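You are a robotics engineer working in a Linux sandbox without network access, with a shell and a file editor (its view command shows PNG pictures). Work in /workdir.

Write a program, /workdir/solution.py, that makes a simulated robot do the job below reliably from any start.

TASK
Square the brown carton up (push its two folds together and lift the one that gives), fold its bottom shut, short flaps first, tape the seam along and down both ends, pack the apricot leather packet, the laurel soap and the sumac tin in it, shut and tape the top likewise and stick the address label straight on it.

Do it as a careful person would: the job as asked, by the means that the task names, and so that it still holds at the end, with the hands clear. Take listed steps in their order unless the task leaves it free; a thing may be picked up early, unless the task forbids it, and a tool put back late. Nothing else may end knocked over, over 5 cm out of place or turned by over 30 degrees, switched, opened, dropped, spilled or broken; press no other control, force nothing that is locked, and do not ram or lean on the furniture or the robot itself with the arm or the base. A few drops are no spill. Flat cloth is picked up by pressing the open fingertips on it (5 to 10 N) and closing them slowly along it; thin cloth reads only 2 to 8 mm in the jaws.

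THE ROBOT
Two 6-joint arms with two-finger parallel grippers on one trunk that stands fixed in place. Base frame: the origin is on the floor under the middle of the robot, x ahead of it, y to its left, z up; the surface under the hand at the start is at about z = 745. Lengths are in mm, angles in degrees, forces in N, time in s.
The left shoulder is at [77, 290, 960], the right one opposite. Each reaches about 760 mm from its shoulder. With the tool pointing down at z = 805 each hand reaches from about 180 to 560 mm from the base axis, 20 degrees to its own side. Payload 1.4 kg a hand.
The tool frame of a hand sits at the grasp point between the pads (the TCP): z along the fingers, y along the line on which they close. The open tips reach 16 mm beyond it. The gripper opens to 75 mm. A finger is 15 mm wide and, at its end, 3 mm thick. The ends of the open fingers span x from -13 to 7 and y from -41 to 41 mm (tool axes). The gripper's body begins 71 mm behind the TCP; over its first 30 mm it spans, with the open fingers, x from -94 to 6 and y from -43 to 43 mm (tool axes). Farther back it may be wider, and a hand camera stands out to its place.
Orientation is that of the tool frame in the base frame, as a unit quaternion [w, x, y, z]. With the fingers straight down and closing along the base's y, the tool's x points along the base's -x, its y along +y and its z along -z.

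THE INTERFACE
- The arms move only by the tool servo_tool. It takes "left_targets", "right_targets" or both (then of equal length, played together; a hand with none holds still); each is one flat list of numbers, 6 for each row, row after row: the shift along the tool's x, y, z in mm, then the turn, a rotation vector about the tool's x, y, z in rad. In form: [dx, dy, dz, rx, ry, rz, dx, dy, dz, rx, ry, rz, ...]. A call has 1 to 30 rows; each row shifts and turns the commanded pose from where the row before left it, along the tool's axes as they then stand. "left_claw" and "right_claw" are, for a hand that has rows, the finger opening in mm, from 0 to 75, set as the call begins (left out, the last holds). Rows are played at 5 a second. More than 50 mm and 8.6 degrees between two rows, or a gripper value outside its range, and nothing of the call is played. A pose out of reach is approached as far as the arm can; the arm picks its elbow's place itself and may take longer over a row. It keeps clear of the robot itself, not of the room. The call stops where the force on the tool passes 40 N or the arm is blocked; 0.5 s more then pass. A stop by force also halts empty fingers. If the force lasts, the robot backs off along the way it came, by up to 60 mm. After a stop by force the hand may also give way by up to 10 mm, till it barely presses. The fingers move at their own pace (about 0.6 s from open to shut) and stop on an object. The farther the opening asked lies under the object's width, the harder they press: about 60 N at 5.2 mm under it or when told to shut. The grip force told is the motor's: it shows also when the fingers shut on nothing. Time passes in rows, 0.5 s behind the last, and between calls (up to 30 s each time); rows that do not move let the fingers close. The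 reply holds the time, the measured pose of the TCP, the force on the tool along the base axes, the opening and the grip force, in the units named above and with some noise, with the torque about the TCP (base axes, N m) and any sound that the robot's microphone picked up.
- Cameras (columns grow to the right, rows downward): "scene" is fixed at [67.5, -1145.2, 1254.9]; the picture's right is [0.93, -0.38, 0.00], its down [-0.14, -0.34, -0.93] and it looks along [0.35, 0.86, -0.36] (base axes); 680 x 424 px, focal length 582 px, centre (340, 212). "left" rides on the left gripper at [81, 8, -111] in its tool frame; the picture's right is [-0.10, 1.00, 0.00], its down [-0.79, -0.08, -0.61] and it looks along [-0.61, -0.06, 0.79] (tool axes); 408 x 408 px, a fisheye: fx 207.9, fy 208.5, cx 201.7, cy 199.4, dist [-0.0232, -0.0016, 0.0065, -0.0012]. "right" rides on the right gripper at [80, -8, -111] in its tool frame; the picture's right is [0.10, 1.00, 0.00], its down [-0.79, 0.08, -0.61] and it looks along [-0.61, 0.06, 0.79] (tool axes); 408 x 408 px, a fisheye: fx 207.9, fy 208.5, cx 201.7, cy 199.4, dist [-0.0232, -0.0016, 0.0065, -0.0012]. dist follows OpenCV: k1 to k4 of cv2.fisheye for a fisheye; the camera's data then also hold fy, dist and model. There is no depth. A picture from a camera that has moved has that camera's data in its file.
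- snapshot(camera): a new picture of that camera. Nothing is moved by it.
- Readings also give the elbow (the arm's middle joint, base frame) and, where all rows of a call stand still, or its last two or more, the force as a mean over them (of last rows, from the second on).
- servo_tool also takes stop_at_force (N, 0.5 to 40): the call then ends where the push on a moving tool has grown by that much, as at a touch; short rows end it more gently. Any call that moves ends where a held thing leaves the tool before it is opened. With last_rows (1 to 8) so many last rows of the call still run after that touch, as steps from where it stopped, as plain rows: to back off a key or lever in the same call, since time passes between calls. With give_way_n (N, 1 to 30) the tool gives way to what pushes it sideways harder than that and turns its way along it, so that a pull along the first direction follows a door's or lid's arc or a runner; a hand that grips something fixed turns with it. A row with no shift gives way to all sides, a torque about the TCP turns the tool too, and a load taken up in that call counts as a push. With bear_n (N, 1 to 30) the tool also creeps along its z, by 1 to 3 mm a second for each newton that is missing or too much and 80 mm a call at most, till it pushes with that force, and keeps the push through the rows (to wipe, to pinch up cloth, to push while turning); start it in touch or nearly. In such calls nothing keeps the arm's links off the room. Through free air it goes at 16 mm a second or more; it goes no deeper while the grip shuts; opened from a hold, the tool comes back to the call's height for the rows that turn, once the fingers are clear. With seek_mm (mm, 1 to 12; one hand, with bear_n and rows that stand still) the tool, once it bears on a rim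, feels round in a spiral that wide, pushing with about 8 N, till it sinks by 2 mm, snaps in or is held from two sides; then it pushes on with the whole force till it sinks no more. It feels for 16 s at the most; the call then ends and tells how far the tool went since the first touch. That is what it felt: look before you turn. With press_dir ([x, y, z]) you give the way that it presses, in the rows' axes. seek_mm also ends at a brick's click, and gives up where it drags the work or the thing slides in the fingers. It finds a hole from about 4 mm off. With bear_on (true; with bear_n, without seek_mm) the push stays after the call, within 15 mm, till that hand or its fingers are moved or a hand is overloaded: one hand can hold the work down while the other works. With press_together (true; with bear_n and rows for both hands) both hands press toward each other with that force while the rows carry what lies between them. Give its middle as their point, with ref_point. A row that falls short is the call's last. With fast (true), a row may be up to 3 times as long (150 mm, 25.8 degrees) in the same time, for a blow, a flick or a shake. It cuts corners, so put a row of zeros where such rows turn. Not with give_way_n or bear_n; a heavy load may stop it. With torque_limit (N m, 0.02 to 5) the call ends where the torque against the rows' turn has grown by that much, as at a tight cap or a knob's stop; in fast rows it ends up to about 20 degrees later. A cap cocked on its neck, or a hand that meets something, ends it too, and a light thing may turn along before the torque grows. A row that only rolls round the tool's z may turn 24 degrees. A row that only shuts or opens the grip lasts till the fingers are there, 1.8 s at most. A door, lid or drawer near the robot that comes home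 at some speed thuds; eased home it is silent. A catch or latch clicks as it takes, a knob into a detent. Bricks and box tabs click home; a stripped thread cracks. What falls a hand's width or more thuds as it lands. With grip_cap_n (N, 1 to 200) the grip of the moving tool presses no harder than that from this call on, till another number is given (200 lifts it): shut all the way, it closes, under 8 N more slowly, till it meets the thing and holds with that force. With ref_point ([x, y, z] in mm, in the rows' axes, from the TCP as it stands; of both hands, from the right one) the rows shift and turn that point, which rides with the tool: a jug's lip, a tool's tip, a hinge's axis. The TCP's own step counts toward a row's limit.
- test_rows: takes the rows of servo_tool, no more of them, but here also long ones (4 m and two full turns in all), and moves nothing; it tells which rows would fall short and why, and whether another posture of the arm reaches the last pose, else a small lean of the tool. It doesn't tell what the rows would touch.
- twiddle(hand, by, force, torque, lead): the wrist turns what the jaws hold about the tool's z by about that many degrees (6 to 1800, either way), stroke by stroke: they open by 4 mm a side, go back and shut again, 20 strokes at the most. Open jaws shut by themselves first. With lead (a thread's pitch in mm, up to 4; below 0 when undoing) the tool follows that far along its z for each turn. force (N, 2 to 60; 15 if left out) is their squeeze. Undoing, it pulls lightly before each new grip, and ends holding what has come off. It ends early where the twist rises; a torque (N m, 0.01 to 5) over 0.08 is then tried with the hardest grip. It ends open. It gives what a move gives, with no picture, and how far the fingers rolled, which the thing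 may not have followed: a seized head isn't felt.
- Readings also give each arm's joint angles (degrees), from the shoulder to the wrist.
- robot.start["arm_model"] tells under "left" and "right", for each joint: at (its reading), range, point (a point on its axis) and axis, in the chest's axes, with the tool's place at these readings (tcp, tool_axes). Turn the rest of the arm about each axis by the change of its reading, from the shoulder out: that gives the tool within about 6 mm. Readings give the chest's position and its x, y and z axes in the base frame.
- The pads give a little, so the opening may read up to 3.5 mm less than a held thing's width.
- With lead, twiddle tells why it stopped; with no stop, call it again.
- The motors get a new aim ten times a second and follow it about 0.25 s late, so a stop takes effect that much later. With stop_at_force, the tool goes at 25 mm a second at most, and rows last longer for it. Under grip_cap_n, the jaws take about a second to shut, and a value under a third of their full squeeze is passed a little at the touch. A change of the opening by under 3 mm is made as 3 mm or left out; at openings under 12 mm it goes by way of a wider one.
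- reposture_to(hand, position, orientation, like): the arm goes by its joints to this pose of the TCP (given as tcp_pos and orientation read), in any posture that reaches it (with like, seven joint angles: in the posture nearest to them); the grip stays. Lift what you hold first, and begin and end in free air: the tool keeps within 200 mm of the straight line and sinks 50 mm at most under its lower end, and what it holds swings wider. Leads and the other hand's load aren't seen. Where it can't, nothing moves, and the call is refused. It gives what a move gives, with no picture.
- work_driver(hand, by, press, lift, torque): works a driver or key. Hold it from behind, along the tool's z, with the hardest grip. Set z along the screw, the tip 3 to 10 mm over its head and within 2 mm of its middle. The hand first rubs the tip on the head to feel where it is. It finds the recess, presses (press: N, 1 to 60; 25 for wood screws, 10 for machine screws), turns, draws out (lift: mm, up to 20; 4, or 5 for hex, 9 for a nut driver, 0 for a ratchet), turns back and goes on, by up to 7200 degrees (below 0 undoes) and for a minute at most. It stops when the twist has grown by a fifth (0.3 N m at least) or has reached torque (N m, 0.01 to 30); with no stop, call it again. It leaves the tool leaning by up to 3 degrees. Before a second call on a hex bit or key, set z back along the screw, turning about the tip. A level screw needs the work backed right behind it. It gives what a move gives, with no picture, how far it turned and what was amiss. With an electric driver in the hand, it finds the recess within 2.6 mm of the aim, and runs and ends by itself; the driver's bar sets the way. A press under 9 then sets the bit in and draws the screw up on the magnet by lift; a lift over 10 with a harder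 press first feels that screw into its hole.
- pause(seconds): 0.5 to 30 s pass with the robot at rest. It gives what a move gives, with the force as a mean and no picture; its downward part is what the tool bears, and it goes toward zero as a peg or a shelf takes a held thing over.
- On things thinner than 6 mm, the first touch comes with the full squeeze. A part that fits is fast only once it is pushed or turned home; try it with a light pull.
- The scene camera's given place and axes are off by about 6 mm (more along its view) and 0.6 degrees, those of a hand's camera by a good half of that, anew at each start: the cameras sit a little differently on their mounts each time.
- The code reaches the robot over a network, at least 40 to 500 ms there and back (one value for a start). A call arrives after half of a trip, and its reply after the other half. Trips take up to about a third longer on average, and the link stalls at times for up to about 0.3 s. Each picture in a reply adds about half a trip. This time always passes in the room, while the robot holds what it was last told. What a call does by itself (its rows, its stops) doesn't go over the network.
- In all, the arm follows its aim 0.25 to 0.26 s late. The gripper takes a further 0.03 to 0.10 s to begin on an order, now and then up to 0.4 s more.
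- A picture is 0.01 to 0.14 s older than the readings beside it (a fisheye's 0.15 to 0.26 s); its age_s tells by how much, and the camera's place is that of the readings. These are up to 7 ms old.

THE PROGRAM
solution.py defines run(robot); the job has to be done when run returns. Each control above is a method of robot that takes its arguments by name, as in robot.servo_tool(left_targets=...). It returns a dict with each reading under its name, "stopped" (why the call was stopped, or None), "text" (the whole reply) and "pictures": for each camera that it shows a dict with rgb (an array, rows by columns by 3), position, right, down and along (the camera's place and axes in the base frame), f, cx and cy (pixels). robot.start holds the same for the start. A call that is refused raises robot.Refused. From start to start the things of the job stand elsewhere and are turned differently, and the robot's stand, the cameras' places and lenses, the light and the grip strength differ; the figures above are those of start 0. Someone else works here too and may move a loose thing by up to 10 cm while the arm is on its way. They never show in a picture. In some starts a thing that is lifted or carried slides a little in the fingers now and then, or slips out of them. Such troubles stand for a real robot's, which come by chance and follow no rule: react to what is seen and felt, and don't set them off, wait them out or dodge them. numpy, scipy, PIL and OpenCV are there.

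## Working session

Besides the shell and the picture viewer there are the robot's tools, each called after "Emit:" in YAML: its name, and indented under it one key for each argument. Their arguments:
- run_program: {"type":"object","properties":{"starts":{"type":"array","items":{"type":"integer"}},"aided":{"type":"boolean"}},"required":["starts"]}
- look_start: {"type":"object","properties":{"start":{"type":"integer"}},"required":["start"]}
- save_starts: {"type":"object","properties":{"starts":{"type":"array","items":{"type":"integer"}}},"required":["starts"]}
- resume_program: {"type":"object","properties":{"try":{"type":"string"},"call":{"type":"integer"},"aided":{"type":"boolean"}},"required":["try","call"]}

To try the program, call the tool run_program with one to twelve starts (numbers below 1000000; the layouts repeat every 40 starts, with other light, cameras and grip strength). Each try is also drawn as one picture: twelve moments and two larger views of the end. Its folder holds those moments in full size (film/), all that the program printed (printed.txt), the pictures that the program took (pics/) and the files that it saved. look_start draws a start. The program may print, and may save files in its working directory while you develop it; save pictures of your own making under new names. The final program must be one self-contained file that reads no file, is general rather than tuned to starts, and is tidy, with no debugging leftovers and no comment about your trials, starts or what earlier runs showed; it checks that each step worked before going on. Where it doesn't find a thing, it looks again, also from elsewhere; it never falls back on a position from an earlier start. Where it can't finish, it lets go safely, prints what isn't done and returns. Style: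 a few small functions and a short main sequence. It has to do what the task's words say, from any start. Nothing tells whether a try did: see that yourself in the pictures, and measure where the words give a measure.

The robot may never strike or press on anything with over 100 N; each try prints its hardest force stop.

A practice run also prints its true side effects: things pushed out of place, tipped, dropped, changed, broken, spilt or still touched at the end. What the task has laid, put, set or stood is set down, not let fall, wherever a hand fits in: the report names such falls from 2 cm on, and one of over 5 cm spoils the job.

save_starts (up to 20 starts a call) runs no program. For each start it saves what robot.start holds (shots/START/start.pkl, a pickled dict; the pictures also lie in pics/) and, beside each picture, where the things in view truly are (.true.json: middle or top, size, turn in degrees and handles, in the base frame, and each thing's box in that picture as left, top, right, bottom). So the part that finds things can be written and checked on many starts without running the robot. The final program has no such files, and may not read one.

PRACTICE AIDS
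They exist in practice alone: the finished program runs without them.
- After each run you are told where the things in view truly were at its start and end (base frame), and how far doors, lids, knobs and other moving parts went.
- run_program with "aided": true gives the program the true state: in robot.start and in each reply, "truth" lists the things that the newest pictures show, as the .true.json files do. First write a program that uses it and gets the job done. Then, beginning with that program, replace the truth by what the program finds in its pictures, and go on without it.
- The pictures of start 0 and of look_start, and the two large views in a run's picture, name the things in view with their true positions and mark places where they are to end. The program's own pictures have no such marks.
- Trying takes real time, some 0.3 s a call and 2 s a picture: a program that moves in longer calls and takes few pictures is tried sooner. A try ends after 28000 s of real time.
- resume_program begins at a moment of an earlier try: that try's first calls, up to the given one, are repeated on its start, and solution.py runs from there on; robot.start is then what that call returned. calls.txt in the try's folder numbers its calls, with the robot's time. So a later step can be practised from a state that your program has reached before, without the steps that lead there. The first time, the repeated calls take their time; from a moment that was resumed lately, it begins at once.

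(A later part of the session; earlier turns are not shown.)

Emit:
run_program:
  starts: [25,28,29,30,32,34,36,195,119,43,47,62]
  aided: true

```text
start 25: the program ran to its end; ended at 1464 s after 616 calls; force stops 0; side effects: none; picture: runs/088_start25/film.png
truly, at the start (base frame, mm): apricot leather packet middle [547.0, 269.0, 760.0], turned 81.0 degrees; brown carton inside top [370.0, -49.0, 823.0], turned -80.0 degrees; laurel soap middle [353.0, -368.0, 766.0], turned -92.0 degrees; sumac tin middle [452.0, -376.0, 763.0], turned -96.0 degrees; address label middle [411.0, 290.0, 825.0], turned 81.0 degrees; brown carton back bottom flap middle [353.0, -205.0, 756.0], turned to 0.0 degrees (shut 90.0, open 0.0); brown carton right bottom flap middle [363.0, -238.0, 749.0], turned to -0.0 degrees (shut 90.0, open 0.0); brown carton back wall middle [445.0, -188.0, 756.0], turned to 178.0 degrees (shut 90.0, open 0.0); brown carton right wall middle [452.0, -223.0, 749.0], turned to 2.0 degrees (shut 90.0, open 0.0); brown carton left bottom flap middle [324.0, -22.0, 753.0], turned to 0.0 degrees (shut 90.0, open 0.0); brown carton front bottom flap middle [326.0, -57.0, 747.0], turned to 0.0 degrees (shut 90.0, open 0.0); brown carton left wall middle [412.0, -6.0, 753.0], turned to 2.0 degrees (shut 90.0, open 0.0); brown carton back top flap middle [538.0, -171.0, 756.0], turned to 0.0 degrees (shut 90.0, open 0.0); brown carton right top flap middle [540.0, -206.0, 749.0], turned to -0.0 degrees (shut 90.0, open 0.0); label feeder middle [379.0, 295.0, 787.0], turned 81.0 degrees; tape gun tray middle [409.0, -457.0, 751.0], turned -96.0 degrees
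truly, at the end (base frame, mm): brown carton middle [449.0, -144.0, 802.0], turned -168.0 degrees; apricot leather packet middle [433.0, -106.0, 762.0], turned 13.0 degrees; brown carton inside top [433.0, -69.0, 753.0], turned -168.0 degrees; laurel soap middle [427.0, -35.0, 765.0], turned -163.0 degrees; sumac tin middle [497.0, -25.0, 765.0], turned -56.0 degrees; address label middle [411.0, 290.0, 825.0], turned 81.0 degrees; brown carton left top flap middle [544.0, -44.0, 892.0], turned to -8.4 degrees (shut 90.0, open 0.0); brown carton front top flap middle [449.0, -143.0, 896.0], turned to 1.3 degrees (shut 90.0, open 0.0); brown carton back top flap middle [410.0, 4.0, 896.0], turned to 1.2 degrees (shut 90.0, open 0.0); brown carton left wall middle [539.0, -45.0, 802.0], turned to 87.4 degrees (shut 90.0, open 0.0); brown carton right top flap middle [357.0, -84.0, 857.0], turned to 85.9 degrees (shut 90.0, open 0.0); brown carton back wall middle [410.0, 5.0, 802.0], turned to 92.6 degrees (shut 90.0, open 0.0); brown carton left bottom flap middle [502.0, -55.0, 751.0], turned to 90.0 degrees (shut 90.0, open 0.0); brown carton front bottom flap middle [441.0, -106.0, 747.0], turned to 90.3 degrees (shut 90.0, open 0.0); brown carton back bottom flap middle [418.0, -32.0, 747.0], turned to 90.3 degrees (shut 90.0, open 0.0); brown carton right wall middle [320.0, -93.0, 802.0], turned to 87.4 degrees (shut 90.0, open 0.0)
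truly, parts that move: brown carton back bottom flap turns from 90 (shut) to 0 (open) degrees: 0 at the start, -58.2 to 90.5 on the way, 90.3 at the end; brown carton right bottom flap turns from 90 (shut) to 0 (open) degrees: -0 at the start, -0 to 157.9 on the way, 90 at the end; brown carton back wall turns from 90 (shut) to 0 (open) degrees: 178 at the start, 45 to 178 on the way, 92.6 at the end; brown carton right wall turns from 90 (shut) to 0 (open) degrees: 2 at the start, 2 to 135 on the way, 87.4 at the end; brown carton left bottom flap turns from 90 (shut) to 0 (open) degrees: 0 at the start, 0 to 157 on the way, 90 at the end; brown carton front bottom flap turns from 90 (shut) to 0 (open) degrees: 0 at the start, 0 to 90.5 on the way, 90.3 at the end; brown carton left wall turns from 90 (shut) to 0 (open) degrees: 2 at the start, 2 to 135 on the way, 87.4 at the end; brown carton back top flap turns from 90 (shut) to 0 (open) degrees: 0 at the start, -1.6 to 2.9 on the way, 1.2 at the end
510 fold_short: the near flap is not between the fingers
534 fold_short: the near flap is not between the fingers
557 fold_short: the near flap is not between the fingers
580 fold_short: the near flap is not between the fingers
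590 GAVE UP fold_short
603 Not done: folding its top shut; taping its top; sticking the label on

start 28: the program ran to its end; ended at 1739 s after 752 calls; force stops 0; side effects: none; picture: runs/088_start28/film.png
truly, at the start (base frame, mm): apricot leather packet middle [518.0, 276.0, 760.0], turned 92.0 degrees; brown carton inside top [428.0, -15.0, 823.0], turned -85.0 degrees; laurel soap middle [372.0, -371.0, 766.0], turned -70.0 degrees; sumac tin middle [467.0, -342.0, 763.0], turned -74.0 degrees; address label middle [381.0, 271.0, 825.0], turned 92.0 degrees; brown carton back bottom flap middle [397.0, -168.0, 756.0], turned to 0.0 degrees (shut 90.0, open 0.0); brown carton left bottom flap middle [385.0, 17.0, 753.0], turned to 0.0 degrees (shut 90.0, open 0.0); brown carton right bottom flap middle [404.0, -202.0, 749.0], turned to -0.0 degrees (shut 90.0, open 0.0); brown carton front bottom flap middle [384.0, -18.0, 747.0], turned to 0.0 degrees (shut 90.0, open 0.0); label feeder middle [348.0, 270.0, 787.0], turned 92.0 degrees; brown carton back wall middle [491.0, -160.0, 756.0], turned to 178.0 degrees (shut 90.0, open 0.0); brown carton right wall middle [494.0, -195.0, 749.0], turned to 2.0 degrees (shut 90.0, open 0.0); brown carton left wall middle [475.0, 25.0, 753.0], turned to 2.0 degrees (shut 90.0, open 0.0); label tray middle [424.0, 273.0, 751.0], turned 92.0 degrees; brown carton back top flap middle [584.0, -151.0, 756.0], turned to 0.0 degrees (shut 90.0, open 0.0); brown carton right top flap middle [584.0, -187.0, 749.0], turned to -0.0 degrees (shut 90.0, open 0.0)
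truly, at the end (base frame, mm): brown carton middle [439.0, -154.0, 802.0], turned -168.0 degrees; apricot leather packet middle [429.0, -117.0, 762.0], turned 12.0 degrees; address label middle [381.0, 271.0, 825.0], turned 92.0 degrees; brown carton right wall middle [310.0, -103.0, 802.0], turned to 87.4 degrees (shut 90.0, open 0.0); brown carton right top flap middle [347.0, -93.0, 857.0], turned to 85.6 degrees (shut 90.0, open 0.0); brown carton front top flap middle [438.0, -154.0, 896.0], turned to 1.2 degrees (shut 90.0, open 0.0); brown carton back top flap middle [401.0, -6.0, 896.0], turned to 0.2 degrees (shut 90.0, open 0.0); brown carton back wall middle [401.0, -5.0, 802.0], turned to 92.6 degrees (shut 90.0, open 0.0); label feeder middle [348.0, 270.0, 787.0], turned 92.0 degrees; label tray middle [423.0, 273.0, 751.0], turned 92.0 degrees; brown carton left bottom flap middle [492.0, -66.0, 751.0], turned to 90.0 degrees (shut 90.0, open 0.0); balcony door left sash middle [589.0, 541.0, 1107.0], slid to 0.0 (shut 0.0, open 600.0); brown carton left wall middle [529.0, -57.0, 802.0], turned to 87.4 degrees (shut 90.0, open 0.0); brown carton left top flap middle [535.0, -56.0, 892.0], turned to -8.4 degrees (shut 90.0, open 0.0); tape gun tray middle [458.0, -433.0, 751.0], turned -74.0 degrees; red tape gun middle [466.0, -476.0, 779.0], turned 16.0 degrees
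truly, parts that move: brown carton back bottom flap turns from 90 (shut) to 0 (open) degrees: 0 at the start, -61.1 to 90.5 on the way, 90.3 at the end; brown carton left bottom flap turns from 90 (shut) to 0 (open) degrees: 0 at the start, 0 to 160.7 on the way, 90 at the end; brown carton right bottom flap turns from 90 (shut) to 0 (open) degrees: -0 at the start, -0.1 to 157.9 on the way, 90 at the end; brown carton front bottom flap turns from 90 (shut) to 0 (open) degrees: 0 at the start, 0 to 90.5 on the way, 90.3 at the end; brown carton back wall turns from 90 (shut) to 0 (open) degrees: 178 at the start, 45 to 178 on the way, 92.6 at the end; brown carton right wall turns from 90 (shut) to 0 (open) degrees: 2 at the start, 2 to 135 on the way, 87.4 at the end; brown carton left wall turns from 90 (shut) to 0 (open) degrees: 2 at the start, 2 to 135 on the way, 87.4 at the end; brown carton back top flap turns from 90 (shut) to 0 (open) degrees: 0 at the start, -2.4 to 3.6 on the way, 0.2 at the end
335 tape: the roller has lost the near end
418 tape: the roller has lost the near end
659 fold_short: the near flap is not between the fingers
682 fold_short: the near flap is not between the fingers
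704 fold_short: the near flap is not between the fingers
726 fold_short: the near flap is not between the fingers
735 GAVE UP fold_short
749 Not done: folding its top shut; taping its top; sticking the label on

start 29: the program ran to its end; ended at 1305 s after 597 calls; force stops 0; side effects: none; picture: runs/088_start29/film.png
truly, at the start (base frame, mm): apricot leather packet middle [604.0, 288.0, 760.0], turned 79.0 degrees; brown carton inside top [389.0, -34.0, 823.0], turned -104.0 degrees; laurel soap middle [431.0, -376.0, 766.0], turned -93.0 degrees; sumac tin middle [531.0, -386.0, 763.0], turned -97.0 degrees; address label middle [469.0, 314.0, 825.0], turned 79.0 degrees; brown carton back bottom flap middle [310.0, -168.0, 756.0], turned to 0.0 degrees (shut 90.0, open 0.0); brown carton back wall middle [401.0, -191.0, 756.0], turned to 178.0 degrees (shut 90.0, open 0.0); brown carton left bottom flap middle [359.0, 10.0, 753.0], turned to 0.0 degrees (shut 90.0, open 0.0); brown carton front bottom flap middle [346.0, -23.0, 747.0], turned to 0.0 degrees (shut 90.0, open 0.0); label feeder middle [436.0, 320.0, 787.0], turned 79.0 degrees; brown carton left wall middle [446.0, -12.0, 753.0], turned to 2.0 degrees (shut 90.0, open 0.0); brown carton back top flap middle [492.0, -214.0, 756.0], turned to 0.0 degrees (shut 90.0, open 0.0); brown carton front top flap middle [528.0, -68.0, 747.0], turned to 0.0 degrees (shut 90.0, open 0.0); brown carton left top flap middle [533.0, -33.0, 753.0], turned to 0.0 degrees (shut 90.0, open 0.0); label tray middle [511.0, 306.0, 751.0], turned 79.0 degrees; tape gun tray middle [486.0, -466.0, 751.0], turned -97.0 degrees
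truly, at the end (base frame, mm): brown carton middle [437.0, -147.0, 802.0], turned -166.0 degrees; apricot leather packet middle [423.0, -112.0, 762.0], turned 19.0 degrees; brown carton inside top [419.0, -72.0, 753.0], turned -166.0 degrees; laurel soap middle [414.0, -44.0, 765.0], turned -164.0 degrees; sumac tin middle [485.0, -29.0, 765.0], turned -57.0 degrees; address label middle [469.0, 314.0, 825.0], turned 79.0 degrees; brown carton left top flap middle [531.0, -44.0, 892.0], turned to -11.1 degrees (shut 90.0, open 0.0); brown carton front top flap middle [437.0, -146.0, 896.0], turned to 1.3 degrees (shut 90.0, open 0.0); brown carton back top flap middle [394.0, 1.0, 896.0], turned to 0.2 degrees (shut 90.0, open 0.0); brown carton left wall middle [524.0, -47.0, 802.0], turned to 87.4 degrees (shut 90.0, open 0.0); brown carton right top flap middle [343.0, -89.0, 857.0], turned to 85.2 degrees (shut 90.0, open 0.0); brown carton back wall middle [394.0, 1.0, 802.0], turned to 92.6 degrees (shut 90.0, open 0.0); brown carton left bottom flap middle [487.0, -57.0, 751.0], turned to 90.0 degrees (shut 90.0, open 0.0); brown carton front bottom flap middle [428.0, -110.0, 747.0], turned to 90.3 degrees (shut 90.0, open 0.0); brown carton back bottom flap middle [403.0, -36.0, 747.0], turned to 90.3 degrees (shut 90.0, open 0.0); brown carton right wall middle [307.0, -100.0, 802.0], turned to 87.4 degrees (shut 90.0, open 0.0)
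truly, parts that move: brown carton back bottom flap turns from 90 (shut) to 0 (open) degrees: 0 at the start, -61.2 to 90.5 on the way, 90.3 at the end; brown carton back wall turns from 90 (shut) to 0 (open) degrees: 178 at the start, 45 to 178 on the way, 92.6 at the end; brown carton left bottom flap turns from 90 (shut) to 0 (open) degrees: 0 at the start, 0 to 156.9 on the way, 90 at the end; brown carton front bottom flap turns from 90 (shut) to 0 (open) degrees: 0 at the start, 0 to 90.5 on the way, 90.3 at the end; brown carton left wall turns from 90 (shut) to 0 (open) degrees: 2 at the start, 2 to 135 on the way, 87.4 at the end; brown carton back top flap turns from 90 (shut) to 0 (open) degrees: 0 at the start, -1.5 to 3.6 on the way, 0.2 at the end; brown carton front top flap turns from 90 (shut) to 0 (open) degrees: 0 at the start, -0.4 to 5.7 on the way, 1.3 at the end; brown carton left top flap turns from 90 (shut) to 0 (open) degrees: 0 at the start, -11.1 to 0 on the way, -11.1 at the end
498 fold_short: the near flap is not between the fingers
520 fold_short: the near flap is not between the fingers
542 fold_short: the near flap is not between the fingers
564 fold_short: the near flap is not between the fingers
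573 GAVE UP fold_short
586 Not done: folding its top shut; taping its top; sticking the label on

start 30: the program ran to its end; ended at 1361 s after 613 calls; force stops 0; side effects: none; picture: runs/088_start30/film.png
truly, at the start (base frame, mm): apricot leather packet middle [456.0, 301.0, 760.0], turned -94.0 degrees; brown carton inside top [345.0, -15.0, 823.0], turned -79.0 degrees; laurel soap middle [374.0, -352.0, 766.0], turned -79.0 degrees; sumac tin middle [473.0, -338.0, 763.0], turned -83.0 degrees; address label middle [594.0, 292.0, 825.0], turned -94.0 degrees; brown carton back bottom flap middle [329.0, -171.0, 756.0], turned to 0.0 degrees (shut 90.0, open 0.0); brown carton right bottom flap middle [340.0, -205.0, 749.0], turned to -0.0 degrees (shut 90.0, open 0.0); brown carton back wall middle [421.0, -154.0, 756.0], turned to 178.0 degrees (shut 90.0, open 0.0); brown carton front bottom flap middle [301.0, -24.0, 747.0], turned to 0.0 degrees (shut 90.0, open 0.0); brown carton left bottom flap middle [299.0, 12.0, 753.0], turned to 0.0 degrees (shut 90.0, open 0.0); brown carton left wall middle [387.0, 28.0, 753.0], turned to 2.0 degrees (shut 90.0, open 0.0); brown carton right wall middle [428.0, -188.0, 749.0], turned to 2.0 degrees (shut 90.0, open 0.0); brown carton back top flap middle [514.0, -136.0, 756.0], turned to 0.0 degrees (shut 90.0, open 0.0); brown carton left top flap middle [475.0, 45.0, 753.0], turned to 0.0 degrees (shut 90.0, open 0.0); brown carton right top flap middle [516.0, -171.0, 749.0], turned to -0.0 degrees (shut 90.0, open 0.0); brown carton front top flap middle [486.0, 11.0, 747.0], turned to 0.0 degrees (shut 90.0, open 0.0)
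truly, at the end (base frame, mm): brown carton middle [456.0, -133.0, 802.0], turned -165.0 degrees; apricot leather packet middle [440.0, -95.0, 762.0], turned -164.0 degrees; laurel soap middle [429.0, -30.0, 765.0], turned -167.0 degrees; sumac tin middle [499.0, -11.0, 765.0], turned -46.0 degrees; address label middle [594.0, 292.0, 825.0], turned -94.0 degrees; brown carton back top flap middle [411.0, 13.0, 896.0], turned to 0.4 degrees (shut 90.0, open 0.0); brown carton right top flap middle [361.0, -77.0, 858.0], turned to 83.5 degrees (shut 90.0, open 0.0); brown carton front top flap middle [456.0, -133.0, 896.0], turned to 1.2 degrees (shut 90.0, open 0.0); brown carton left top flap middle [548.0, -29.0, 892.0], turned to -10.9 degrees (shut 90.0, open 0.0); brown carton back wall middle [411.0, 14.0, 802.0], turned to 92.5 degrees (shut 90.0, open 0.0); brown carton right wall middle [325.0, -88.0, 802.0], turned to 87.5 degrees (shut 90.0, open 0.0); brown carton left wall middle [541.0, -31.0, 802.0], turned to 87.5 degrees (shut 90.0, open 0.0); brown carton back bottom flap middle [420.0, -23.0, 747.0], turned to 90.3 degrees (shut 90.0, open 0.0); brown carton right bottom flap middle [362.0, -77.0, 751.0], turned to 90.0 degrees (shut 90.0, open 0.0); brown carton left bottom flap middle [505.0, -43.0, 751.0], turned to 90.0 degrees (shut 90.0, open 0.0); balcony door left sash middle [589.0, 541.0, 1107.0], slid to 0.0 (shut 0.0, open 600.0)
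truly, parts that move: brown carton back bottom flap turns from 90 (shut) to 0 (open) degrees: 0 at the start, -60.5 to 90.6 on the way, 90.3 at the end; brown carton right bottom flap turns from 90 (shut) to 0 (open) degrees: -0 at the start, -0.1 to 162 on the way, 90 at the end; brown carton back wall turns from 90 (shut) to 0 (open) degrees: 178 at the start, 45 to 178 on the way, 92.5 at the end; brown carton front bottom flap turns from 90 (shut) to 0 (open) degrees: 0 at the start, 0 to 90.4 on the way, 90.3 at the end; brown carton left bottom flap turns from 90 (shut) to 0 (open) degrees: 0 at the start, 0 to 153.2 on the way, 90 at the end; brown carton left wall turns from 90 (shut) to 0 (open) degrees: 2 at the start, 2 to 135 on the way, 87.5 at the end; brown carton right wall turns from 90 (shut) to 0 (open) degrees: 2 at the start, 2 to 135 on the way, 87.5 at the end; brown carton back top flap turns from 90 (shut) to 0 (open) degrees: 0 at the start, -1.4 to 2.5 on the way, 0.4 at the end
507 fold_short: the near flap is not between the fingers
530 fold_short: the near flap is not between the fingers
553 fold_short: the near flap is not between the fingers
576 fold_short: the near flap is not between the fingers
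585 GAVE UP fold_short
600 Not done: folding its top shut; taping its top; sticking the label on

start 32: the program ran to its end; ended at 1355 s after 614 calls; force stops 0; side effects: none; picture: runs/088_start32/film.png
truly, at the start (base frame, mm): apricot leather packet middle [446.0, 192.0, 760.0], turned 1.0 degrees; brown carton inside top [377.0, -2.0, 823.0], turned -85.0 degrees; laurel soap middle [389.0, -360.0, 766.0], turned -78.0 degrees; sumac tin middle [488.0, -344.0, 763.0], turned -82.0 degrees; address label middle [443.0, 329.0, 825.0], turned 1.0 degrees; brown carton back bottom flap middle [346.0, -155.0, 756.0], turned to 0.0 degrees (shut 90.0, open 0.0); brown carton right bottom flap middle [352.0, -190.0, 749.0], turned to -0.0 degrees (shut 90.0, open 0.0); brown carton back wall middle [439.0, -148.0, 756.0], turned to 178.0 degrees (shut 90.0, open 0.0); brown carton left bottom flap middle [334.0, 29.0, 753.0], turned to 0.0 degrees (shut 90.0, open 0.0); brown carton right wall middle [442.0, -183.0, 749.0], turned to 2.0 degrees (shut 90.0, open 0.0); brown carton front bottom flap middle [333.0, -6.0, 747.0], turned to 0.0 degrees (shut 90.0, open 0.0); brown carton left wall middle [424.0, 37.0, 753.0], turned to 2.0 degrees (shut 90.0, open 0.0); label tray middle [444.0, 286.0, 751.0], turned 1.0 degrees; brown carton back top flap middle [533.0, -140.0, 756.0], turned to 0.0 degrees (shut 90.0, open 0.0); brown carton right top flap middle [532.0, -175.0, 749.0], turned to -0.0 degrees (shut 90.0, open 0.0); label feeder middle [442.0, 362.0, 787.0], turned 1.0 degrees
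truly, at the end (base frame, mm): brown carton middle [469.0, -134.0, 802.0], turned -166.0 degrees; apricot leather packet middle [455.0, -92.0, 762.0], turned 14.0 degrees; brown carton inside top [450.0, -60.0, 753.0], turned -166.0 degrees; laurel soap middle [444.0, -26.0, 765.0], turned -163.0 degrees; sumac tin middle [502.0, -11.0, 765.0], turned -42.0 degrees; address label middle [443.0, 329.0, 825.0], turned 1.0 degrees; brown carton back top flap middle [425.0, 13.0, 896.0], turned to 0.2 degrees (shut 90.0, open 0.0); brown carton right top flap middle [375.0, -77.0, 855.0], turned to 89.4 degrees (shut 90.0, open 0.0); brown carton front top flap middle [469.0, -133.0, 896.0], turned to 1.2 degrees (shut 90.0, open 0.0); brown carton left top flap middle [561.0, -31.0, 892.0], turned to -8.9 degrees (shut 90.0, open 0.0); brown carton back wall middle [425.0, 13.0, 802.0], turned to 92.6 degrees (shut 90.0, open 0.0); brown carton right wall middle [338.0, -88.0, 802.0], turned to 87.4 degrees (shut 90.0, open 0.0); brown carton left wall middle [555.0, -32.0, 802.0], turned to 87.4 degrees (shut 90.0, open 0.0); label feeder middle [442.0, 362.0, 787.0], turned 1.0 degrees; brown carton back bottom flap middle [434.0, -24.0, 747.0], turned to 90.3 degrees (shut 90.0, open 0.0); brown carton right bottom flap middle [375.0, -77.0, 751.0], turned to 90.0 degrees (shut 90.0, open 0.0)
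truly, parts that move: brown carton back bottom flap turns from 90 (shut) to 0 (open) degrees: 0 at the start, -58.1 to 90.6 on the way, 90.3 at the end; brown carton right bottom flap turns from 90 (shut) to 0 (open) degrees: -0 at the start, -0.1 to 162.4 on the way, 90 at the end; brown carton back wall turns from 90 (shut) to 0 (open) degrees: 178 at the start, 45 to 178 on the way, 92.6 at the end; brown carton left bottom flap turns from 90 (shut) to 0 (open) degrees: 0 at the start, 0 to 155.2 on the way, 90 at the end; brown carton right wall turns from 90 (shut) to 0 (open) degrees: 2 at the start, 2 to 135 on the way, 87.4 at the end; brown carton front bottom flap turns from 90 (shut) to 0 (open) degrees: 0 at the start, 0 to 90.4 on the way, 90.3 at the end; brown carton left wall turns from 90 (shut) to 0 (open) degrees: 2 at the start, 2 to 135 on the way, 87.4 at the end; brown carton back top flap turns from 90 (shut) to 0 (open) degrees: 0 at the start, -1.3 to 4.3 on the way, 0.2 at the end
509 fold_short: the near flap is not between the fingers
533 fold_short: the near flap is not between the fingers
556 fold_short: the near flap is not between the fingers
579 fold_short: the near flap is not between the fingers
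588 GAVE UP fold_short
601 Not done: folding its top shut; taping its top; sticking the label on

start 34: the program ran to its end; ended at 1248 s after 594 calls; force stops 0; side effects: none; picture: runs/088_start34/film.png
truly, at the start (base frame, mm): apricot leather packet middle [379.0, 254.0, 760.0], turned -58.0 degrees; brown carton inside top [428.0, -32.0, 823.0], turned -68.0 degrees; laurel soap middle [422.0, -377.0, 766.0], turned -78.0 degrees; sumac tin middle [521.0, -360.0, 763.0], turned -82.0 degrees; address label middle [497.0, 326.0, 825.0], turned -58.0 degrees; brown carton left bottom flap middle [378.0, -15.0, 753.0], turned to 0.0 degrees (shut 90.0, open 0.0); brown carton front bottom flap middle [387.0, -49.0, 747.0], turned to 0.0 degrees (shut 90.0, open 0.0); brown carton back bottom flap middle [442.0, -188.0, 756.0], turned to 0.0 degrees (shut 90.0, open 0.0); brown carton right bottom flap middle [459.0, -219.0, 749.0], turned to -0.0 degrees (shut 90.0, open 0.0); brown carton left wall middle [461.0, 19.0, 753.0], turned to 2.0 degrees (shut 90.0, open 0.0); brown carton back wall middle [529.0, -153.0, 756.0], turned to 178.0 degrees (shut 90.0, open 0.0); brown carton right wall middle [542.0, -186.0, 749.0], turned to 2.0 degrees (shut 90.0, open 0.0); brown carton left top flap middle [545.0, 52.0, 753.0], turned to 0.0 degrees (shut 90.0, open 0.0); label tray middle [460.0, 304.0, 751.0], turned -58.0 degrees; brown carton back top flap middle [617.0, -119.0, 756.0], turned to 0.0 degrees (shut 90.0, open 0.0); brown carton right top flap middle [626.0, -153.0, 749.0], turned to -0.0 degrees (shut 90.0, open 0.0)
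truly, at the end (base frame, mm): brown carton middle [436.0, -147.0, 802.0], turned -168.0 degrees; apricot leather packet middle [422.0, -109.0, 762.0], turned 14.0 degrees; brown carton inside top [420.0, -72.0, 753.0], turned -168.0 degrees; laurel soap middle [411.0, -42.0, 765.0], turned -164.0 degrees; sumac tin middle [471.0, -23.0, 765.0], turned -39.0 degrees; address label middle [497.0, 326.0, 825.0], turned -58.0 degrees; brown carton left top flap middle [531.0, -47.0, 892.0], turned to -8.0 degrees (shut 90.0, open 0.0); brown carton front top flap middle [436.0, -146.0, 896.0], turned to 1.3 degrees (shut 90.0, open 0.0); brown carton back top flap middle [397.0, 2.0, 896.0], turned to 0.2 degrees (shut 90.0, open 0.0); brown carton left wall middle [526.0, -48.0, 802.0], turned to 87.4 degrees (shut 90.0, open 0.0); brown carton right top flap middle [344.0, -87.0, 857.0], turned to 86.4 degrees (shut 90.0, open 0.0); brown carton back wall middle [397.0, 2.0, 802.0], turned to 92.6 degrees (shut 90.0, open 0.0); brown carton left bottom flap middle [489.0, -58.0, 751.0], turned to 90.0 degrees (shut 90.0, open 0.0); brown carton front bottom flap middle [428.0, -110.0, 747.0], turned to 90.3 degrees (shut 90.0, open 0.0); brown carton back bottom flap middle [405.0, -36.0, 747.0], turned to 90.3 degrees (shut 90.0, open 0.0); brown carton right wall middle [307.0, -97.0, 802.0], turned to 87.4 degrees (shut 90.0, open 0.0)
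truly, parts that move: brown carton left bottom flap turns from 90 (shut) to 0 (open) degrees: 0 at the start, 0 to 155.6 on the way, 90 at the end; brown carton front bottom flap turns from 90 (shut) to 0 (open) degrees: 0 at the start, 0 to 90.4 on the way, 90.3 at the end; brown carton back bottom flap turns from 90 (shut) to 0 (open) degrees: 0 at the start, -58.9 to 90.5 on the way, 90.3 at the end; brown carton right bottom flap turns from 90 (shut) to 0 (open) degrees: -0 at the start, -0.1 to 159.1 on the way, 90 at the end; brown carton left wall turns from 90 (shut) to 0 (open) degrees: 2 at the start, 2 to 135 on the way, 87.4 at the end; brown carton back wall turns from 90 (shut) to 0 (open) degrees: 178 at the start, 45 to 178 on the way, 92.6 at the end; brown carton right wall turns from 90 (shut) to 0 (open) degrees: 2 at the start, 2 to 135 on the way, 87.4 at the end; brown carton left top flap turns from 90 (shut) to 0 (open) degrees: 0 at the start, -8 to 0.2 on the way, -8 at the end
401 what the left hand held has slipped out
494 fold_short: the near flap is not between the fingers
516 fold_short: the near flap is not between the fingers
538 fold_short: the near flap is not between the fingers
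561 fold_short: the near flap is not between the fingers
570 GAVE UP fold_short
583 Not done: folding its top shut; taping its top; sticking the label on

start 36: the program ran to its end; ended at 1313 s after 593 calls; force stops 0; side effects: none; picture: runs/088_start36/film.png
truly, at the start (base frame, mm): apricot leather packet middle [456.0, 265.0, 760.0], turned -67.0 degrees; brown carton inside top [390.0, -3.0, 823.0], turned -92.0 degrees; laurel soap middle [387.0, -308.0, 766.0], turned -88.0 degrees; sumac tin middle [487.0, -309.0, 763.0], turned -92.0 degrees; address label middle [582.0, 320.0, 825.0], turned -67.0 degrees; brown carton back bottom flap middle [341.0, -152.0, 756.0], turned to 0.0 degrees (shut 90.0, open 0.0); brown carton right bottom flap middle [344.0, -187.0, 749.0], turned to -0.0 degrees (shut 90.0, open 0.0); brown carton back wall middle [435.0, -154.0, 756.0], turned to 178.0 degrees (shut 90.0, open 0.0); brown carton front bottom flap middle [345.0, -2.0, 747.0], turned to 0.0 degrees (shut 90.0, open 0.0); brown carton left bottom flap middle [350.0, 33.0, 753.0], turned to 0.0 degrees (shut 90.0, open 0.0); brown carton left wall middle [440.0, 30.0, 753.0], turned to 2.0 degrees (shut 90.0, open 0.0); brown carton back top flap middle [529.0, -157.0, 756.0], turned to 0.0 degrees (shut 90.0, open 0.0); brown carton left top flap middle [530.0, 28.0, 753.0], turned to 0.0 degrees (shut 90.0, open 0.0); tape gun tray middle [450.0, -393.0, 751.0], turned -92.0 degrees; red tape gun middle [447.0, -437.0, 779.0], turned -2.0 degrees; label tray middle [543.0, 303.0, 751.0], turned -67.0 degrees
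truly, at the end (base frame, mm): brown carton middle [443.0, -147.0, 802.0], turned -167.0 degrees; apricot leather packet middle [428.0, -110.0, 762.0], turned 13.0 degrees; brown carton inside top [426.0, -72.0, 753.0], turned -167.0 degrees; laurel soap middle [422.0, -38.0, 767.0], turned -166.0 degrees; sumac tin middle [480.0, -25.0, 765.0], turned -50.0 degrees; address label middle [582.0, 320.0, 825.0], turned -67.0 degrees; brown carton left top flap middle [535.0, -46.0, 892.0], turned to -4.4 degrees (shut 90.0, open 0.0); brown carton front top flap middle [443.0, -146.0, 896.0], turned to 1.3 degrees (shut 90.0, open 0.0); brown carton back top flap middle [403.0, 1.0, 896.0], turned to 0.2 degrees (shut 90.0, open 0.0); brown carton left wall middle [532.0, -47.0, 802.0], turned to 87.4 degrees (shut 90.0, open 0.0); brown carton right top flap middle [351.0, -88.0, 853.0], turned to 91.1 degrees (shut 90.0, open 0.0); brown carton back wall middle [403.0, 2.0, 802.0], turned to 92.6 degrees (shut 90.0, open 0.0); brown carton left bottom flap middle [495.0, -57.0, 751.0], turned to 90.0 degrees (shut 90.0, open 0.0); brown carton front bottom flap middle [435.0, -109.0, 747.0], turned to 90.3 degrees (shut 90.0, open 0.0); brown carton back bottom flap middle [411.0, -36.0, 747.0], turned to 90.3 degrees (shut 90.0, open 0.0); brown carton right wall middle [314.0, -98.0, 802.0], turned to 87.4 degrees (shut 90.0, open 0.0)
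truly, parts that move: brown carton back bottom flap turns from 90 (shut) to 0 (open) degrees: 0 at the start, -58.9 to 90.5 on the way, 90.3 at the end; brown carton right bottom flap turns from 90 (shut) to 0 (open) degrees: -0 at the start, -0.1 to 160.4 on the way, 90 at the end; brown carton back wall turns from 90 (shut) to 0 (open) degrees: 178 at the start, 45 to 178 on the way, 92.6 at the end; brown carton front bottom flap turns from 90 (shut) to 0 (open) degrees: 0 at the start, 0 to 90.5 on the way, 90.3 at the end; brown carton left bottom flap turns from 90 (shut) to 0 (open) degrees: 0 at the start, 0 to 160.6 on the way, 90 at the end; brown carton left wall turns from 90 (shut) to 0 (open) degrees: 2 at the start, 2 to 135 on the way, 87.4 at the end; brown carton back top flap turns from 90 (shut) to 0 (open) degrees: 0 at the start, -1.6 to 2.6 on the way, 0.2 at the end; brown carton left top flap turns from 90 (shut) to 0 (open) degrees: 0 at the start, -4.4 to 0.1 on the way, -4.4 at the end
495 fold_short: the near flap is not between the fingers
517 fold_short: the near flap is not between the fingers
539 fold_short: the near flap is not between the fingers
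561 fold_short: the near flap is not between the fingers
570 GAVE UP fold_short
583 Not done: folding its top shut; taping its top; sticking the label on

start 195: the program ran to its end; ended at 1604 s after 746 calls; force stops 0; side effects: none; picture: runs/088_start195/film.png
truly, at the start (base frame, mm): apricot leather packet middle [439.0, 438.0, 760.0], turned -50.0 degrees; brown carton inside top [528.0, 192.0, 823.0], turned -116.0 degrees; laurel soap middle [580.0, -356.0, 766.0], turned 93.0 degrees; sumac tin middle [480.0, -356.0, 763.0], turned 89.0 degrees; address label middle [545.0, 527.0, 825.0], turned -50.0 degrees; red tape gun middle [518.0, -227.0, 779.0], turned 179.0 degrees; tape gun tray middle [516.0, -272.0, 751.0], turned 89.0 degrees; label tray middle [512.0, 499.0, 751.0], turned -50.0 degrees; label feeder middle [570.0, 548.0, 787.0], turned -50.0 degrees
truly, at the end (base frame, mm): brown carton middle [437.0, -35.0, 802.0], turned -167.0 degrees; apricot leather packet middle [419.0, 4.0, 762.0], turned -166.0 degrees; brown carton inside top [419.0, 39.0, 753.0], turned -167.0 degrees; laurel soap middle [413.0, 73.0, 765.0], turned -163.0 degrees; sumac tin middle [483.0, 88.0, 765.0], turned 105.0 degrees; address label middle [545.0, 527.0, 825.0], turned -50.0 degrees; brown carton back top flap middle [395.0, 113.0, 896.0], turned to 0.1 degrees (shut 90.0, open 0.0); label tray middle [512.0, 499.0, 751.0], turned -50.0 degrees; brown carton back wall middle [395.0, 113.0, 802.0], turned to 92.5 degrees (shut 90.0, open 0.0); label feeder middle [570.0, 548.0, 787.0], turned -50.0 degrees; brown carton left top flap middle [531.0, 67.0, 892.0], turned to -9.2 degrees (shut 90.0, open 0.0); brown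 carton right top flap middle [344.0, 23.0, 858.0], turned to 83.7 degrees (shut 90.0, open 0.0); brown carton back bottom flap middle [404.0, 76.0, 747.0], turned to 90.2 degrees (shut 90.0, open 0.0); brown carton left wall middle [525.0, 65.0, 802.0], turned to 87.5 degrees (shut 90.0, open 0.0); brown carton right wall middle [307.0, 13.0, 802.0], turned to 87.5 degrees (shut 90.0, open 0.0); brown carton left bottom flap middle [488.0, 54.0, 751.0], turned to 89.9 degrees (shut 90.0, open 0.0)
truly, parts that move: brown carton back bottom flap turns from 90 (shut) to 0 (open) degrees: 0 at the start, -59.1 to 90.5 on the way, 90.2 at the end; brown carton right bottom flap turns from 90 (shut) to 0 (open) degrees: -0 at the start, -0.1 to 161.7 on the way, 90 at the end; brown carton back wall turns from 90 (shut) to 0 (open) degrees: 178 at the start, 45 to 178 on the way, 92.5 at the end; brown carton right wall turns from 90 (shut) to 0 (open) degrees: 2 at the start, 2 to 135 on the way, 87.5 at the end; brown carton back top flap turns from 90 (shut) to 0 (open) degrees: 0 at the start, -1.4 to 3.1 on the way, 0.1 at the end; brown carton front bottom flap turns from 90 (shut) to 0 (open) degrees: 0 at the start, 0 to 90.4 on the way, 90.2 at the end; brown carton left bottom flap turns from 90 (shut) to 0 (open) degrees: 0 at the start, 0 to 155 on the way, 89.9 at the end; brown carton left wall turns from 90 (shut) to 0 (open) degrees: 2 at the start, 2 to 135 on the way, 87.5 at the end
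568 fold_short: the near flap is not between the fingers
592 fold_short: the near flap is not between the fingers
615 fold_short: the near flap is not between the fingers
640 fold_short: the near flap is not between the fingers
649 GAVE UP fold_short
737 Not done: folding its top shut; taping its top; sticking the label on

start 119: the program ran to its end; ended at 1390 s after 641 calls; force stops 0; side effects: none; picture: runs/088_start119/film.png
truly, at the start (base frame, mm): brown carton middle [448.0, -39.0, 747.0], turned -96.0 degrees; apricot leather packet middle [642.0, 292.0, 760.0], turned 90.0 degrees; brown carton inside top [399.0, -34.0, 823.0], turned -96.0 degrees; laurel soap middle [355.0, -367.0, 766.0], turned -85.0 degrees; sumac tin middle [455.0, -362.0, 763.0], turned -89.0 degrees; address label middle [504.0, 292.0, 825.0], turned 90.0 degrees; brown carton back bottom flap middle [339.0, -178.0, 756.0], turned to 0.0 degrees (shut 90.0, open 0.0); brown carton back wall middle [433.0, -188.0, 756.0], turned to 178.0 degrees (shut 90.0, open 0.0); brown carton front bottom flap middle [355.0, -29.0, 747.0], turned to 0.0 degrees (shut 90.0, open 0.0); brown carton left bottom flap middle [362.0, 5.0, 753.0], turned to 0.0 degrees (shut 90.0, open 0.0); label feeder middle [471.0, 292.0, 787.0], turned 90.0 degrees; brown carton left wall middle [452.0, -4.0, 753.0], turned to 2.0 degrees (shut 90.0, open 0.0); brown carton back top flap middle [526.0, -197.0, 756.0], turned to 0.0 degrees (shut 90.0, open 0.0); balcony door left sash middle [589.0, 541.0, 1107.0], slid to 0.0 (shut 0.0, open 600.0); brown carton front top flap middle [541.0, -48.0, 747.0], turned to 0.0 degrees (shut 90.0, open 0.0); brown carton left top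 flap middle [541.0, -13.0, 753.0], turned to 0.0 degrees (shut 90.0, open 0.0)
truly, at the end (base frame, mm): brown carton middle [437.0, -127.0, 802.0], turned -164.0 degrees; apricot leather packet middle [420.0, -98.0, 762.0], turned -169.0 degrees; brown carton inside top [417.0, -53.0, 753.0], turned -164.0 degrees; laurel soap middle [408.0, -17.0, 767.0], turned -166.0 degrees; sumac tin middle [477.0, 0.0, 765.0], turned -49.0 degrees; address label middle [500.0, 294.0, 825.0], turned 88.0 degrees; brown carton left top flap middle [526.0, -23.0, 892.0], turned to -7.3 degrees (shut 90.0, open 0.0); brown carton back top flap middle [390.0, 20.0, 896.0], turned to -1.4 degrees (shut 90.0, open 0.0); brown carton front top flap middle [437.0, -127.0, 896.0], turned to 1.3 degrees (shut 90.0, open 0.0); brown carton left wall middle [521.0, -24.0, 802.0], turned to 87.4 degrees (shut 90.0, open 0.0); brown carton right top flap middle [342.0, -73.0, 857.0], turned to 86.1 degrees (shut 90.0, open 0.0); brown carton back wall middle [390.0, 19.0, 802.0], turned to 92.6 degrees (shut 90.0, open 0.0); brown carton left bottom flap middle [485.0, -36.0, 751.0], turned to 90.0 degrees (shut 90.0, open 0.0); brown carton back bottom flap middle [400.0, -18.0, 747.0], turned to 90.3 degrees (shut 90.0, open 0.0); brown carton front bottom flap middle [427.0, -91.0, 747.0], turned to 90.3 degrees (shut 90.0, open 0.0); brown carton right wall middle [306.0, -84.0, 802.0], turned to 87.4 degrees (shut 90.0, open 0.0)
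truly, parts that move: brown carton back bottom flap turns from 90 (shut) to 0 (open) degrees: 0 at the start, -59.7 to 90.5 on the way, 90.3 at the end; brown carton back wall turns from 90 (shut) to 0 (open) degrees: 178 at the start, 45 to 178 on the way, 92.6 at the end; brown carton front bottom flap turns from 90 (shut) to 0 (open) degrees: 0 at the start, 0 to 90.5 on the way, 90.3 at the end; brown carton left bottom flap turns from 90 (shut) to 0 (open) degrees: 0 at the start, 0 to 155.6 on the way, 90 at the end; brown carton left wall turns from 90 (shut) to 0 (open) degrees: 2 at the start, 2 to 135 on the way, 87.4 at the end; brown carton back top flap turns from 90 (shut) to 0 (open) degrees: 0 at the start, -2.1 to 2.7 on the way, -1.4 at the end; balcony door left sash slides from 0 (shut) to 600 (open) mm: 0 at the start, 0 to 0 on the way, 0 at the end; brown carton front top flap turns from 90 (shut) to 0 (open) degrees: 0 at the start, -1 to 8.6 on the way, 1.3 at the end
516 fold_short: the near flap is not between the fingers
538 fold_short: the near flap is not between the fingers
561 fold_short: the near flap is not between the fingers
583 fold_short: the near flap is not between the fingers
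592 GAVE UP fold_short
631 Not done: folding its top shut; taping its top; sticking the label on

start 43: the program ran to its end; ended at 1432 s after 673 calls; force stops 0; side effects: none; picture: runs/088_start43/film.png
truly, at the start (base frame, mm): apricot leather packet middle [493.0, 368.0, 760.0], turned -177.0 degrees; brown carton inside top [376.0, 0.0, 823.0], turned -106.0 degrees; laurel soap middle [368.0, -363.0, 766.0], turned -93.0 degrees; sumac tin middle [467.0, -374.0, 763.0], turned -97.0 degrees; address label middle [500.0, 230.0, 825.0], turned -177.0 degrees; brown carton back bottom flap middle [293.0, -133.0, 756.0], turned to 0.0 degrees (shut 90.0, open 0.0); brown carton right bottom flap middle [287.0, -167.0, 749.0], turned to -0.0 degrees (shut 90.0, open 0.0); brown carton back wall middle [383.0, -158.0, 756.0], turned to 178.0 degrees (shut 90.0, open 0.0); brown carton left bottom flap middle [347.0, 44.0, 753.0], turned to 0.0 degrees (shut 90.0, open 0.0); brown carton right wall middle [374.0, -192.0, 749.0], turned to 2.0 degrees (shut 90.0, open 0.0); brown carton front bottom flap middle [334.0, 12.0, 747.0], turned to 0.0 degrees (shut 90.0, open 0.0); label feeder middle [502.0, 197.0, 787.0], turned -177.0 degrees; brown carton back top flap middle [474.0, -183.0, 756.0], turned to 0.0 degrees (shut 90.0, open 0.0); brown carton left wall middle [433.0, 20.0, 753.0], turned to 2.0 degrees (shut 90.0, open 0.0); brown carton right top flap middle [461.0, -216.0, 749.0], turned to -0.0 degrees (shut 90.0, open 0.0); brown carton front top flap middle [514.0, -39.0, 747.0], turned to 0.0 degrees (shut 90.0, open 0.0)
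truly, at the end (base frame, mm): brown carton middle [458.0, -142.0, 802.0], turned -167.0 degrees; apricot leather packet middle [440.0, -110.0, 762.0], turned -167.0 degrees; brown carton inside top [442.0, -67.0, 753.0], turned -167.0 degrees; laurel soap middle [436.0, -39.0, 765.0], turned -165.0 degrees; sumac tin middle [502.0, -25.0, 765.0], turned -59.0 degrees; address label middle [500.0, 230.0, 825.0], turned -177.0 degrees; brown carton left top flap middle [553.0, -42.0, 892.0], turned to -7.6 degrees (shut 90.0, open 0.0); brown carton front top flap middle [458.0, -142.0, 896.0], turned to 1.1 degrees (shut 90.0, open 0.0); brown carton back top flap middle [419.0, 6.0, 896.0], turned to 0.4 degrees (shut 90.0, open 0.0); brown carton left wall middle [548.0, -43.0, 802.0], turned to 87.6 degrees (shut 90.0, open 0.0); brown carton right top flap middle [366.0, -83.0, 857.0], turned to 85.4 degrees (shut 90.0, open 0.0); brown carton back wall middle [419.0, 6.0, 802.0], turned to 92.4 degrees (shut 90.0, open 0.0); brown carton left bottom flap middle [511.0, -53.0, 751.0], turned to 90.0 degrees (shut 90.0, open 0.0); brown carton front bottom flap middle [450.0, -105.0, 747.0], turned to 90.3 degrees (shut 90.0, open 0.0); brown carton back bottom flap middle [427.0, -31.0, 747.0], turned to 90.3 degrees (shut 90.0, open 0.0); brown carton right wall middle [329.0, -93.0, 802.0], turned to 87.6 degrees (shut 90.0, open 0.0)
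truly, parts that move: brown carton back bottom flap turns from 90 (shut) to 0 (open) degrees: 0 at the start, -60.3 to 90.5 on the way, 90.3 at the end; brown carton right bottom flap turns from 90 (shut) to 0 (open) degrees: -0 at the start, -0.1 to 161.8 on the way, 90 at the end; brown carton back wall turns from 90 (shut) to 0 (open) degrees: 178 at the start, 45 to 178 on the way, 92.4 at the end; brown carton left bottom flap turns from 90 (shut) to 0 (open) degrees: 0 at the start, 0 to 156.2 on the way, 90 at the end; brown carton right wall turns from 90 (shut) to 0 (open) degrees: 2 at the start, 2 to 135 on the way, 87.6 at the end; brown carton front bottom flap turns from 90 (shut) to 0 (open) degrees: 0 at the start, 0 to 90.5 on the way, 90.3 at the end; brown carton back top flap turns from 90 (shut) to 0 (open) degrees: 0 at the start, -1.5 to 3.4 on the way, 0.4 at the end; brown carton left wall turns from 90 (shut) to 0 (open) degrees: 2 at the start, 2 to 135 on the way, 87.6 at the end
285 what the right hand held has slipped out
480 what the right hand held has slipped out
568 fold_short: the near flap is not between the fingers
591 fold_short: the near flap is not between the fingers
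614 fold_short: the near flap is not between the fingers
638 fold_short: the near flap is not between the fingers
647 GAVE UP fold_short
660 Not done: folding its top shut; taping its top; sticking the label on

start 47: the program ran to its end; ended at 1494 s after 597 calls; force stops 0; side effects: none; picture: runs/088_start47/film.png
truly, at the start (base frame, mm): apricot leather packet middle [354.0, 422.0, 760.0], turned 172.0 degrees; brown carton inside top [398.0, -18.0, 823.0], turned -90.0 degrees; laurel soap middle [422.0, -321.0, 766.0], turned -85.0 degrees; sumac tin middle [522.0, -317.0, 763.0], turned -89.0 degrees; address label middle [335.0, 285.0, 825.0], turned 172.0 degrees; label feeder middle [331.0, 253.0, 787.0], turned 172.0 degrees; brown carton back bottom flap middle [354.0, -168.0, 756.0], turned to 0.0 degrees (shut 90.0, open 0.0); brown carton front bottom flap middle [353.0, -18.0, 747.0], turned to 0.0 degrees (shut 90.0, open 0.0); brown carton left bottom flap middle [357.0, 17.0, 753.0], turned to 0.0 degrees (shut 90.0, open 0.0); brown carton right bottom flap middle [358.0, -203.0, 749.0], turned to -0.0 degrees (shut 90.0, open 0.0); brown carton left wall middle [447.0, 18.0, 753.0], turned to 2.0 degrees (shut 90.0, open 0.0); brown carton back wall middle [448.0, -167.0, 756.0], turned to 178.0 degrees (shut 90.0, open 0.0); label tray middle [341.0, 328.0, 751.0], turned 172.0 degrees; brown carton left top flap middle [537.0, 18.0, 753.0], turned to 0.0 degrees (shut 90.0, open 0.0); brown carton back top flap middle [542.0, -167.0, 756.0], turned to 0.0 degrees (shut 90.0, open 0.0)
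truly, at the end (base frame, mm): brown carton middle [455.0, -137.0, 802.0], turned -165.0 degrees; apricot leather packet middle [443.0, -99.0, 762.0], turned -164.0 degrees; brown carton inside top [435.0, -63.0, 753.0], turned -165.0 degrees; laurel soap middle [432.0, -29.0, 765.0], turned -73.0 degrees; sumac tin middle [499.0, -8.0, 765.0], turned -49.0 degrees; address label middle [335.0, 285.0, 825.0], turned 172.0 degrees; brown carton left top flap middle [546.0, -32.0, 892.0], turned to -10.5 degrees (shut 90.0, open 0.0); brown carton front top flap middle [455.0, -137.0, 896.0], turned to 0.9 degrees (shut 90.0, open 0.0); brown carton back top flap middle [408.0, 9.0, 896.0], turned to 0.2 degrees (shut 90.0, open 0.0); brown carton left wall middle [540.0, -34.0, 802.0], turned to 87.4 degrees (shut 90.0, open 0.0); brown carton right top flap middle [360.0, -82.0, 858.0], turned to 83.5 degrees (shut 90.0, open 0.0); brown carton back wall middle [408.0, 9.0, 802.0], turned to 92.6 degrees (shut 90.0, open 0.0); brown carton left bottom flap middle [503.0, -46.0, 751.0], turned to 90.0 degrees (shut 90.0, open 0.0); brown carton front bottom flap middle [445.0, -100.0, 747.0], turned to 90.3 degrees (shut 90.0, open 0.0); brown carton back bottom flap middle [418.0, -28.0, 747.0], turned to 90.3 degrees (shut 90.0, open 0.0); brown carton right wall middle [324.0, -94.0, 802.0], turned to 87.4 degrees (shut 90.0, open 0.0)
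truly, parts that move: brown carton back bottom flap turns from 90 (shut) to 0 (open) degrees: 0 at the start, -61 to 90.6 on the way, 90.3 at the end; brown carton front bottom flap turns from 90 (shut) to 0 (open) degrees: 0 at the start, 0 to 90.4 on the way, 90.3 at the end; brown carton left bottom flap turns from 90 (shut) to 0 (open) degrees: 0 at the start, 0 to 152.7 on the way, 90 at the end; brown carton right bottom flap turns from 90 (shut) to 0 (open) degrees: -0 at the start, -0.1 to 162 on the way, 90 at the end; brown carton left wall turns from 90 (shut) to 0 (open) degrees: 2 at the start, 2 to 135 on the way, 87.4 at the end; brown carton back wall turns from 90 (shut) to 0 (open) degrees: 178 at the start, 45 to 178 on the way, 92.6 at the end; brown carton left top flap turns from 90 (shut) to 0 (open) degrees: 0 at the start, -10.5 to 0.1 on the way, -10.5 at the end; brown carton back top flap turns from 90 (shut) to 0 (open) degrees: 0 at the start, -2.7 to 2.7 on the way, 0.2 at the end
495 fold_short: the near flap is not between the fingers
519 fold_short: the near flap is not between the fingers
542 fold_short: the near flap is not between the fingers
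564 fold_short: the near flap is not between the fingers
573 GAVE UP fold_short
586 Not done: folding its top shut; taping its top; sticking the label on

start 62: the program ran to its end; ended at 1424 s after 584 calls; force stops 0; side effects: none; picture: runs/088_start62/film.png
truly, at the start (base frame, mm): apricot leather packet middle [494.0, 357.0, 760.0], turned 135.0 degrees; brown carton inside top [423.0, -32.0, 823.0], turned -96.0 degrees; laurel soap middle [380.0, -350.0, 766.0], turned -95.0 degrees; sumac tin middle [479.0, -363.0, 763.0], turned -99.0 degrees; address label middle [395.0, 260.0, 825.0], turned 135.0 degrees; brown carton back bottom flap middle [363.0, -176.0, 756.0], turned to 0.0 degrees (shut 90.0, open 0.0); brown carton right bottom flap middle [363.0, -212.0, 749.0], turned to -0.0 degrees (shut 90.0, open 0.0); brown carton front bottom flap middle [379.0, -27.0, 747.0], turned to 0.0 degrees (shut 90.0, open 0.0); brown carton back wall middle [456.0, -186.0, 756.0], turned to 178.0 degrees (shut 90.0, open 0.0); brown carton left bottom flap middle [387.0, 7.0, 753.0], turned to 0.0 degrees (shut 90.0, open 0.0); label feeder middle [372.0, 237.0, 787.0], turned 135.0 degrees; brown carton right wall middle [452.0, -222.0, 749.0], turned to 2.0 degrees (shut 90.0, open 0.0); brown carton left wall middle [476.0, -3.0, 753.0], turned to 2.0 degrees (shut 90.0, open 0.0); brown carton back top flap middle [549.0, -197.0, 756.0], turned to 0.0 degrees (shut 90.0, open 0.0); brown carton left top flap middle [566.0, -12.0, 753.0], turned to 0.0 degrees (shut 90.0, open 0.0); label tray middle [426.0, 290.0, 751.0], turned 135.0 degrees
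truly, at the end (base frame, mm): brown carton middle [440.0, -146.0, 802.0], turned -166.0 degrees; apricot leather packet middle [426.0, -110.0, 762.0], turned -165.0 degrees; brown carton inside top [421.0, -71.0, 753.0], turned -166.0 degrees; laurel soap middle [413.0, -36.0, 765.0], turned -166.0 degrees; sumac tin middle [484.0, -25.0, 765.0], turned -60.0 degrees; address label middle [395.0, 260.0, 825.0], turned 135.0 degrees; brown carton left top flap middle [533.0, -43.0, 892.0], turned to -10.3 degrees (shut 90.0, open 0.0); brown carton front top flap middle [439.0, -145.0, 896.0], turned to 1.0 degrees (shut 90.0, open 0.0); brown carton back top flap middle [397.0, 2.0, 896.0], turned to 0.1 degrees (shut 90.0, open 0.0); brown carton left wall middle [527.0, -45.0, 802.0], turned to 87.4 degrees (shut 90.0, open 0.0); brown carton right top flap middle [346.0, -88.0, 857.0], turned to 86.1 degrees (shut 90.0, open 0.0); brown carton back wall middle [397.0, 2.0, 802.0], turned to 92.6 degrees (shut 90.0, open 0.0); brown carton left bottom flap middle [490.0, -56.0, 751.0], turned to 90.0 degrees (shut 90.0, open 0.0); brown carton front bottom flap middle [431.0, -109.0, 747.0], turned to 90.3 degrees (shut 90.0, open 0.0); brown carton back bottom flap middle [406.0, -35.0, 747.0], turned to 90.3 degrees (shut 90.0, open 0.0); brown carton right wall middle [309.0, -99.0, 802.0], turned to 87.4 degrees (shut 90.0, open 0.0)
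truly, parts that move: brown carton back bottom flap turns from 90 (shut) to 0 (open) degrees: 0 at the start, -58.9 to 90.5 on the way, 90.3 at the end; brown carton right bottom flap turns from 90 (shut) to 0 (open) degrees: -0 at the start, -0 to 161.1 on the way, 90 at the end; brown carton front bottom flap turns from 90 (shut) to 0 (open) degrees: 0 at the start, 0 to 90.4 on the way, 90.3 at the end; brown carton back wall turns from 90 (shut) to 0 (open) degrees: 178 at the start, 45 to 178 on the way, 92.6 at the end; brown carton left bottom flap turns from 90 (shut) to 0 (open) degrees: 0 at the start, 0 to 155.1 on the way, 90 at the end; brown carton right wall turns from 90 (shut) to 0 (open) degrees: 2 at the start, 2 to 135 on the way, 87.4 at the end; brown carton left wall turns from 90 (shut) to 0 (open) degrees: 2 at the start, 2 to 135 on the way, 87.4 at the end; brown carton back top flap turns from 90 (shut) to 0 (open) degrees: 0 at the start, -1.4 to 2.2 on the way, 0.1 at the end
485 fold_short: the near flap is not between the fingers
507 fold_short: the near flap is not between the fingers
529 fold_short: the near flap is not between the fingers
551 fold_short: the near flap is not between the fingers
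560 GAVE UP fold_short
573 Not done: folding its top shut; taping its top; sticking the label on
```

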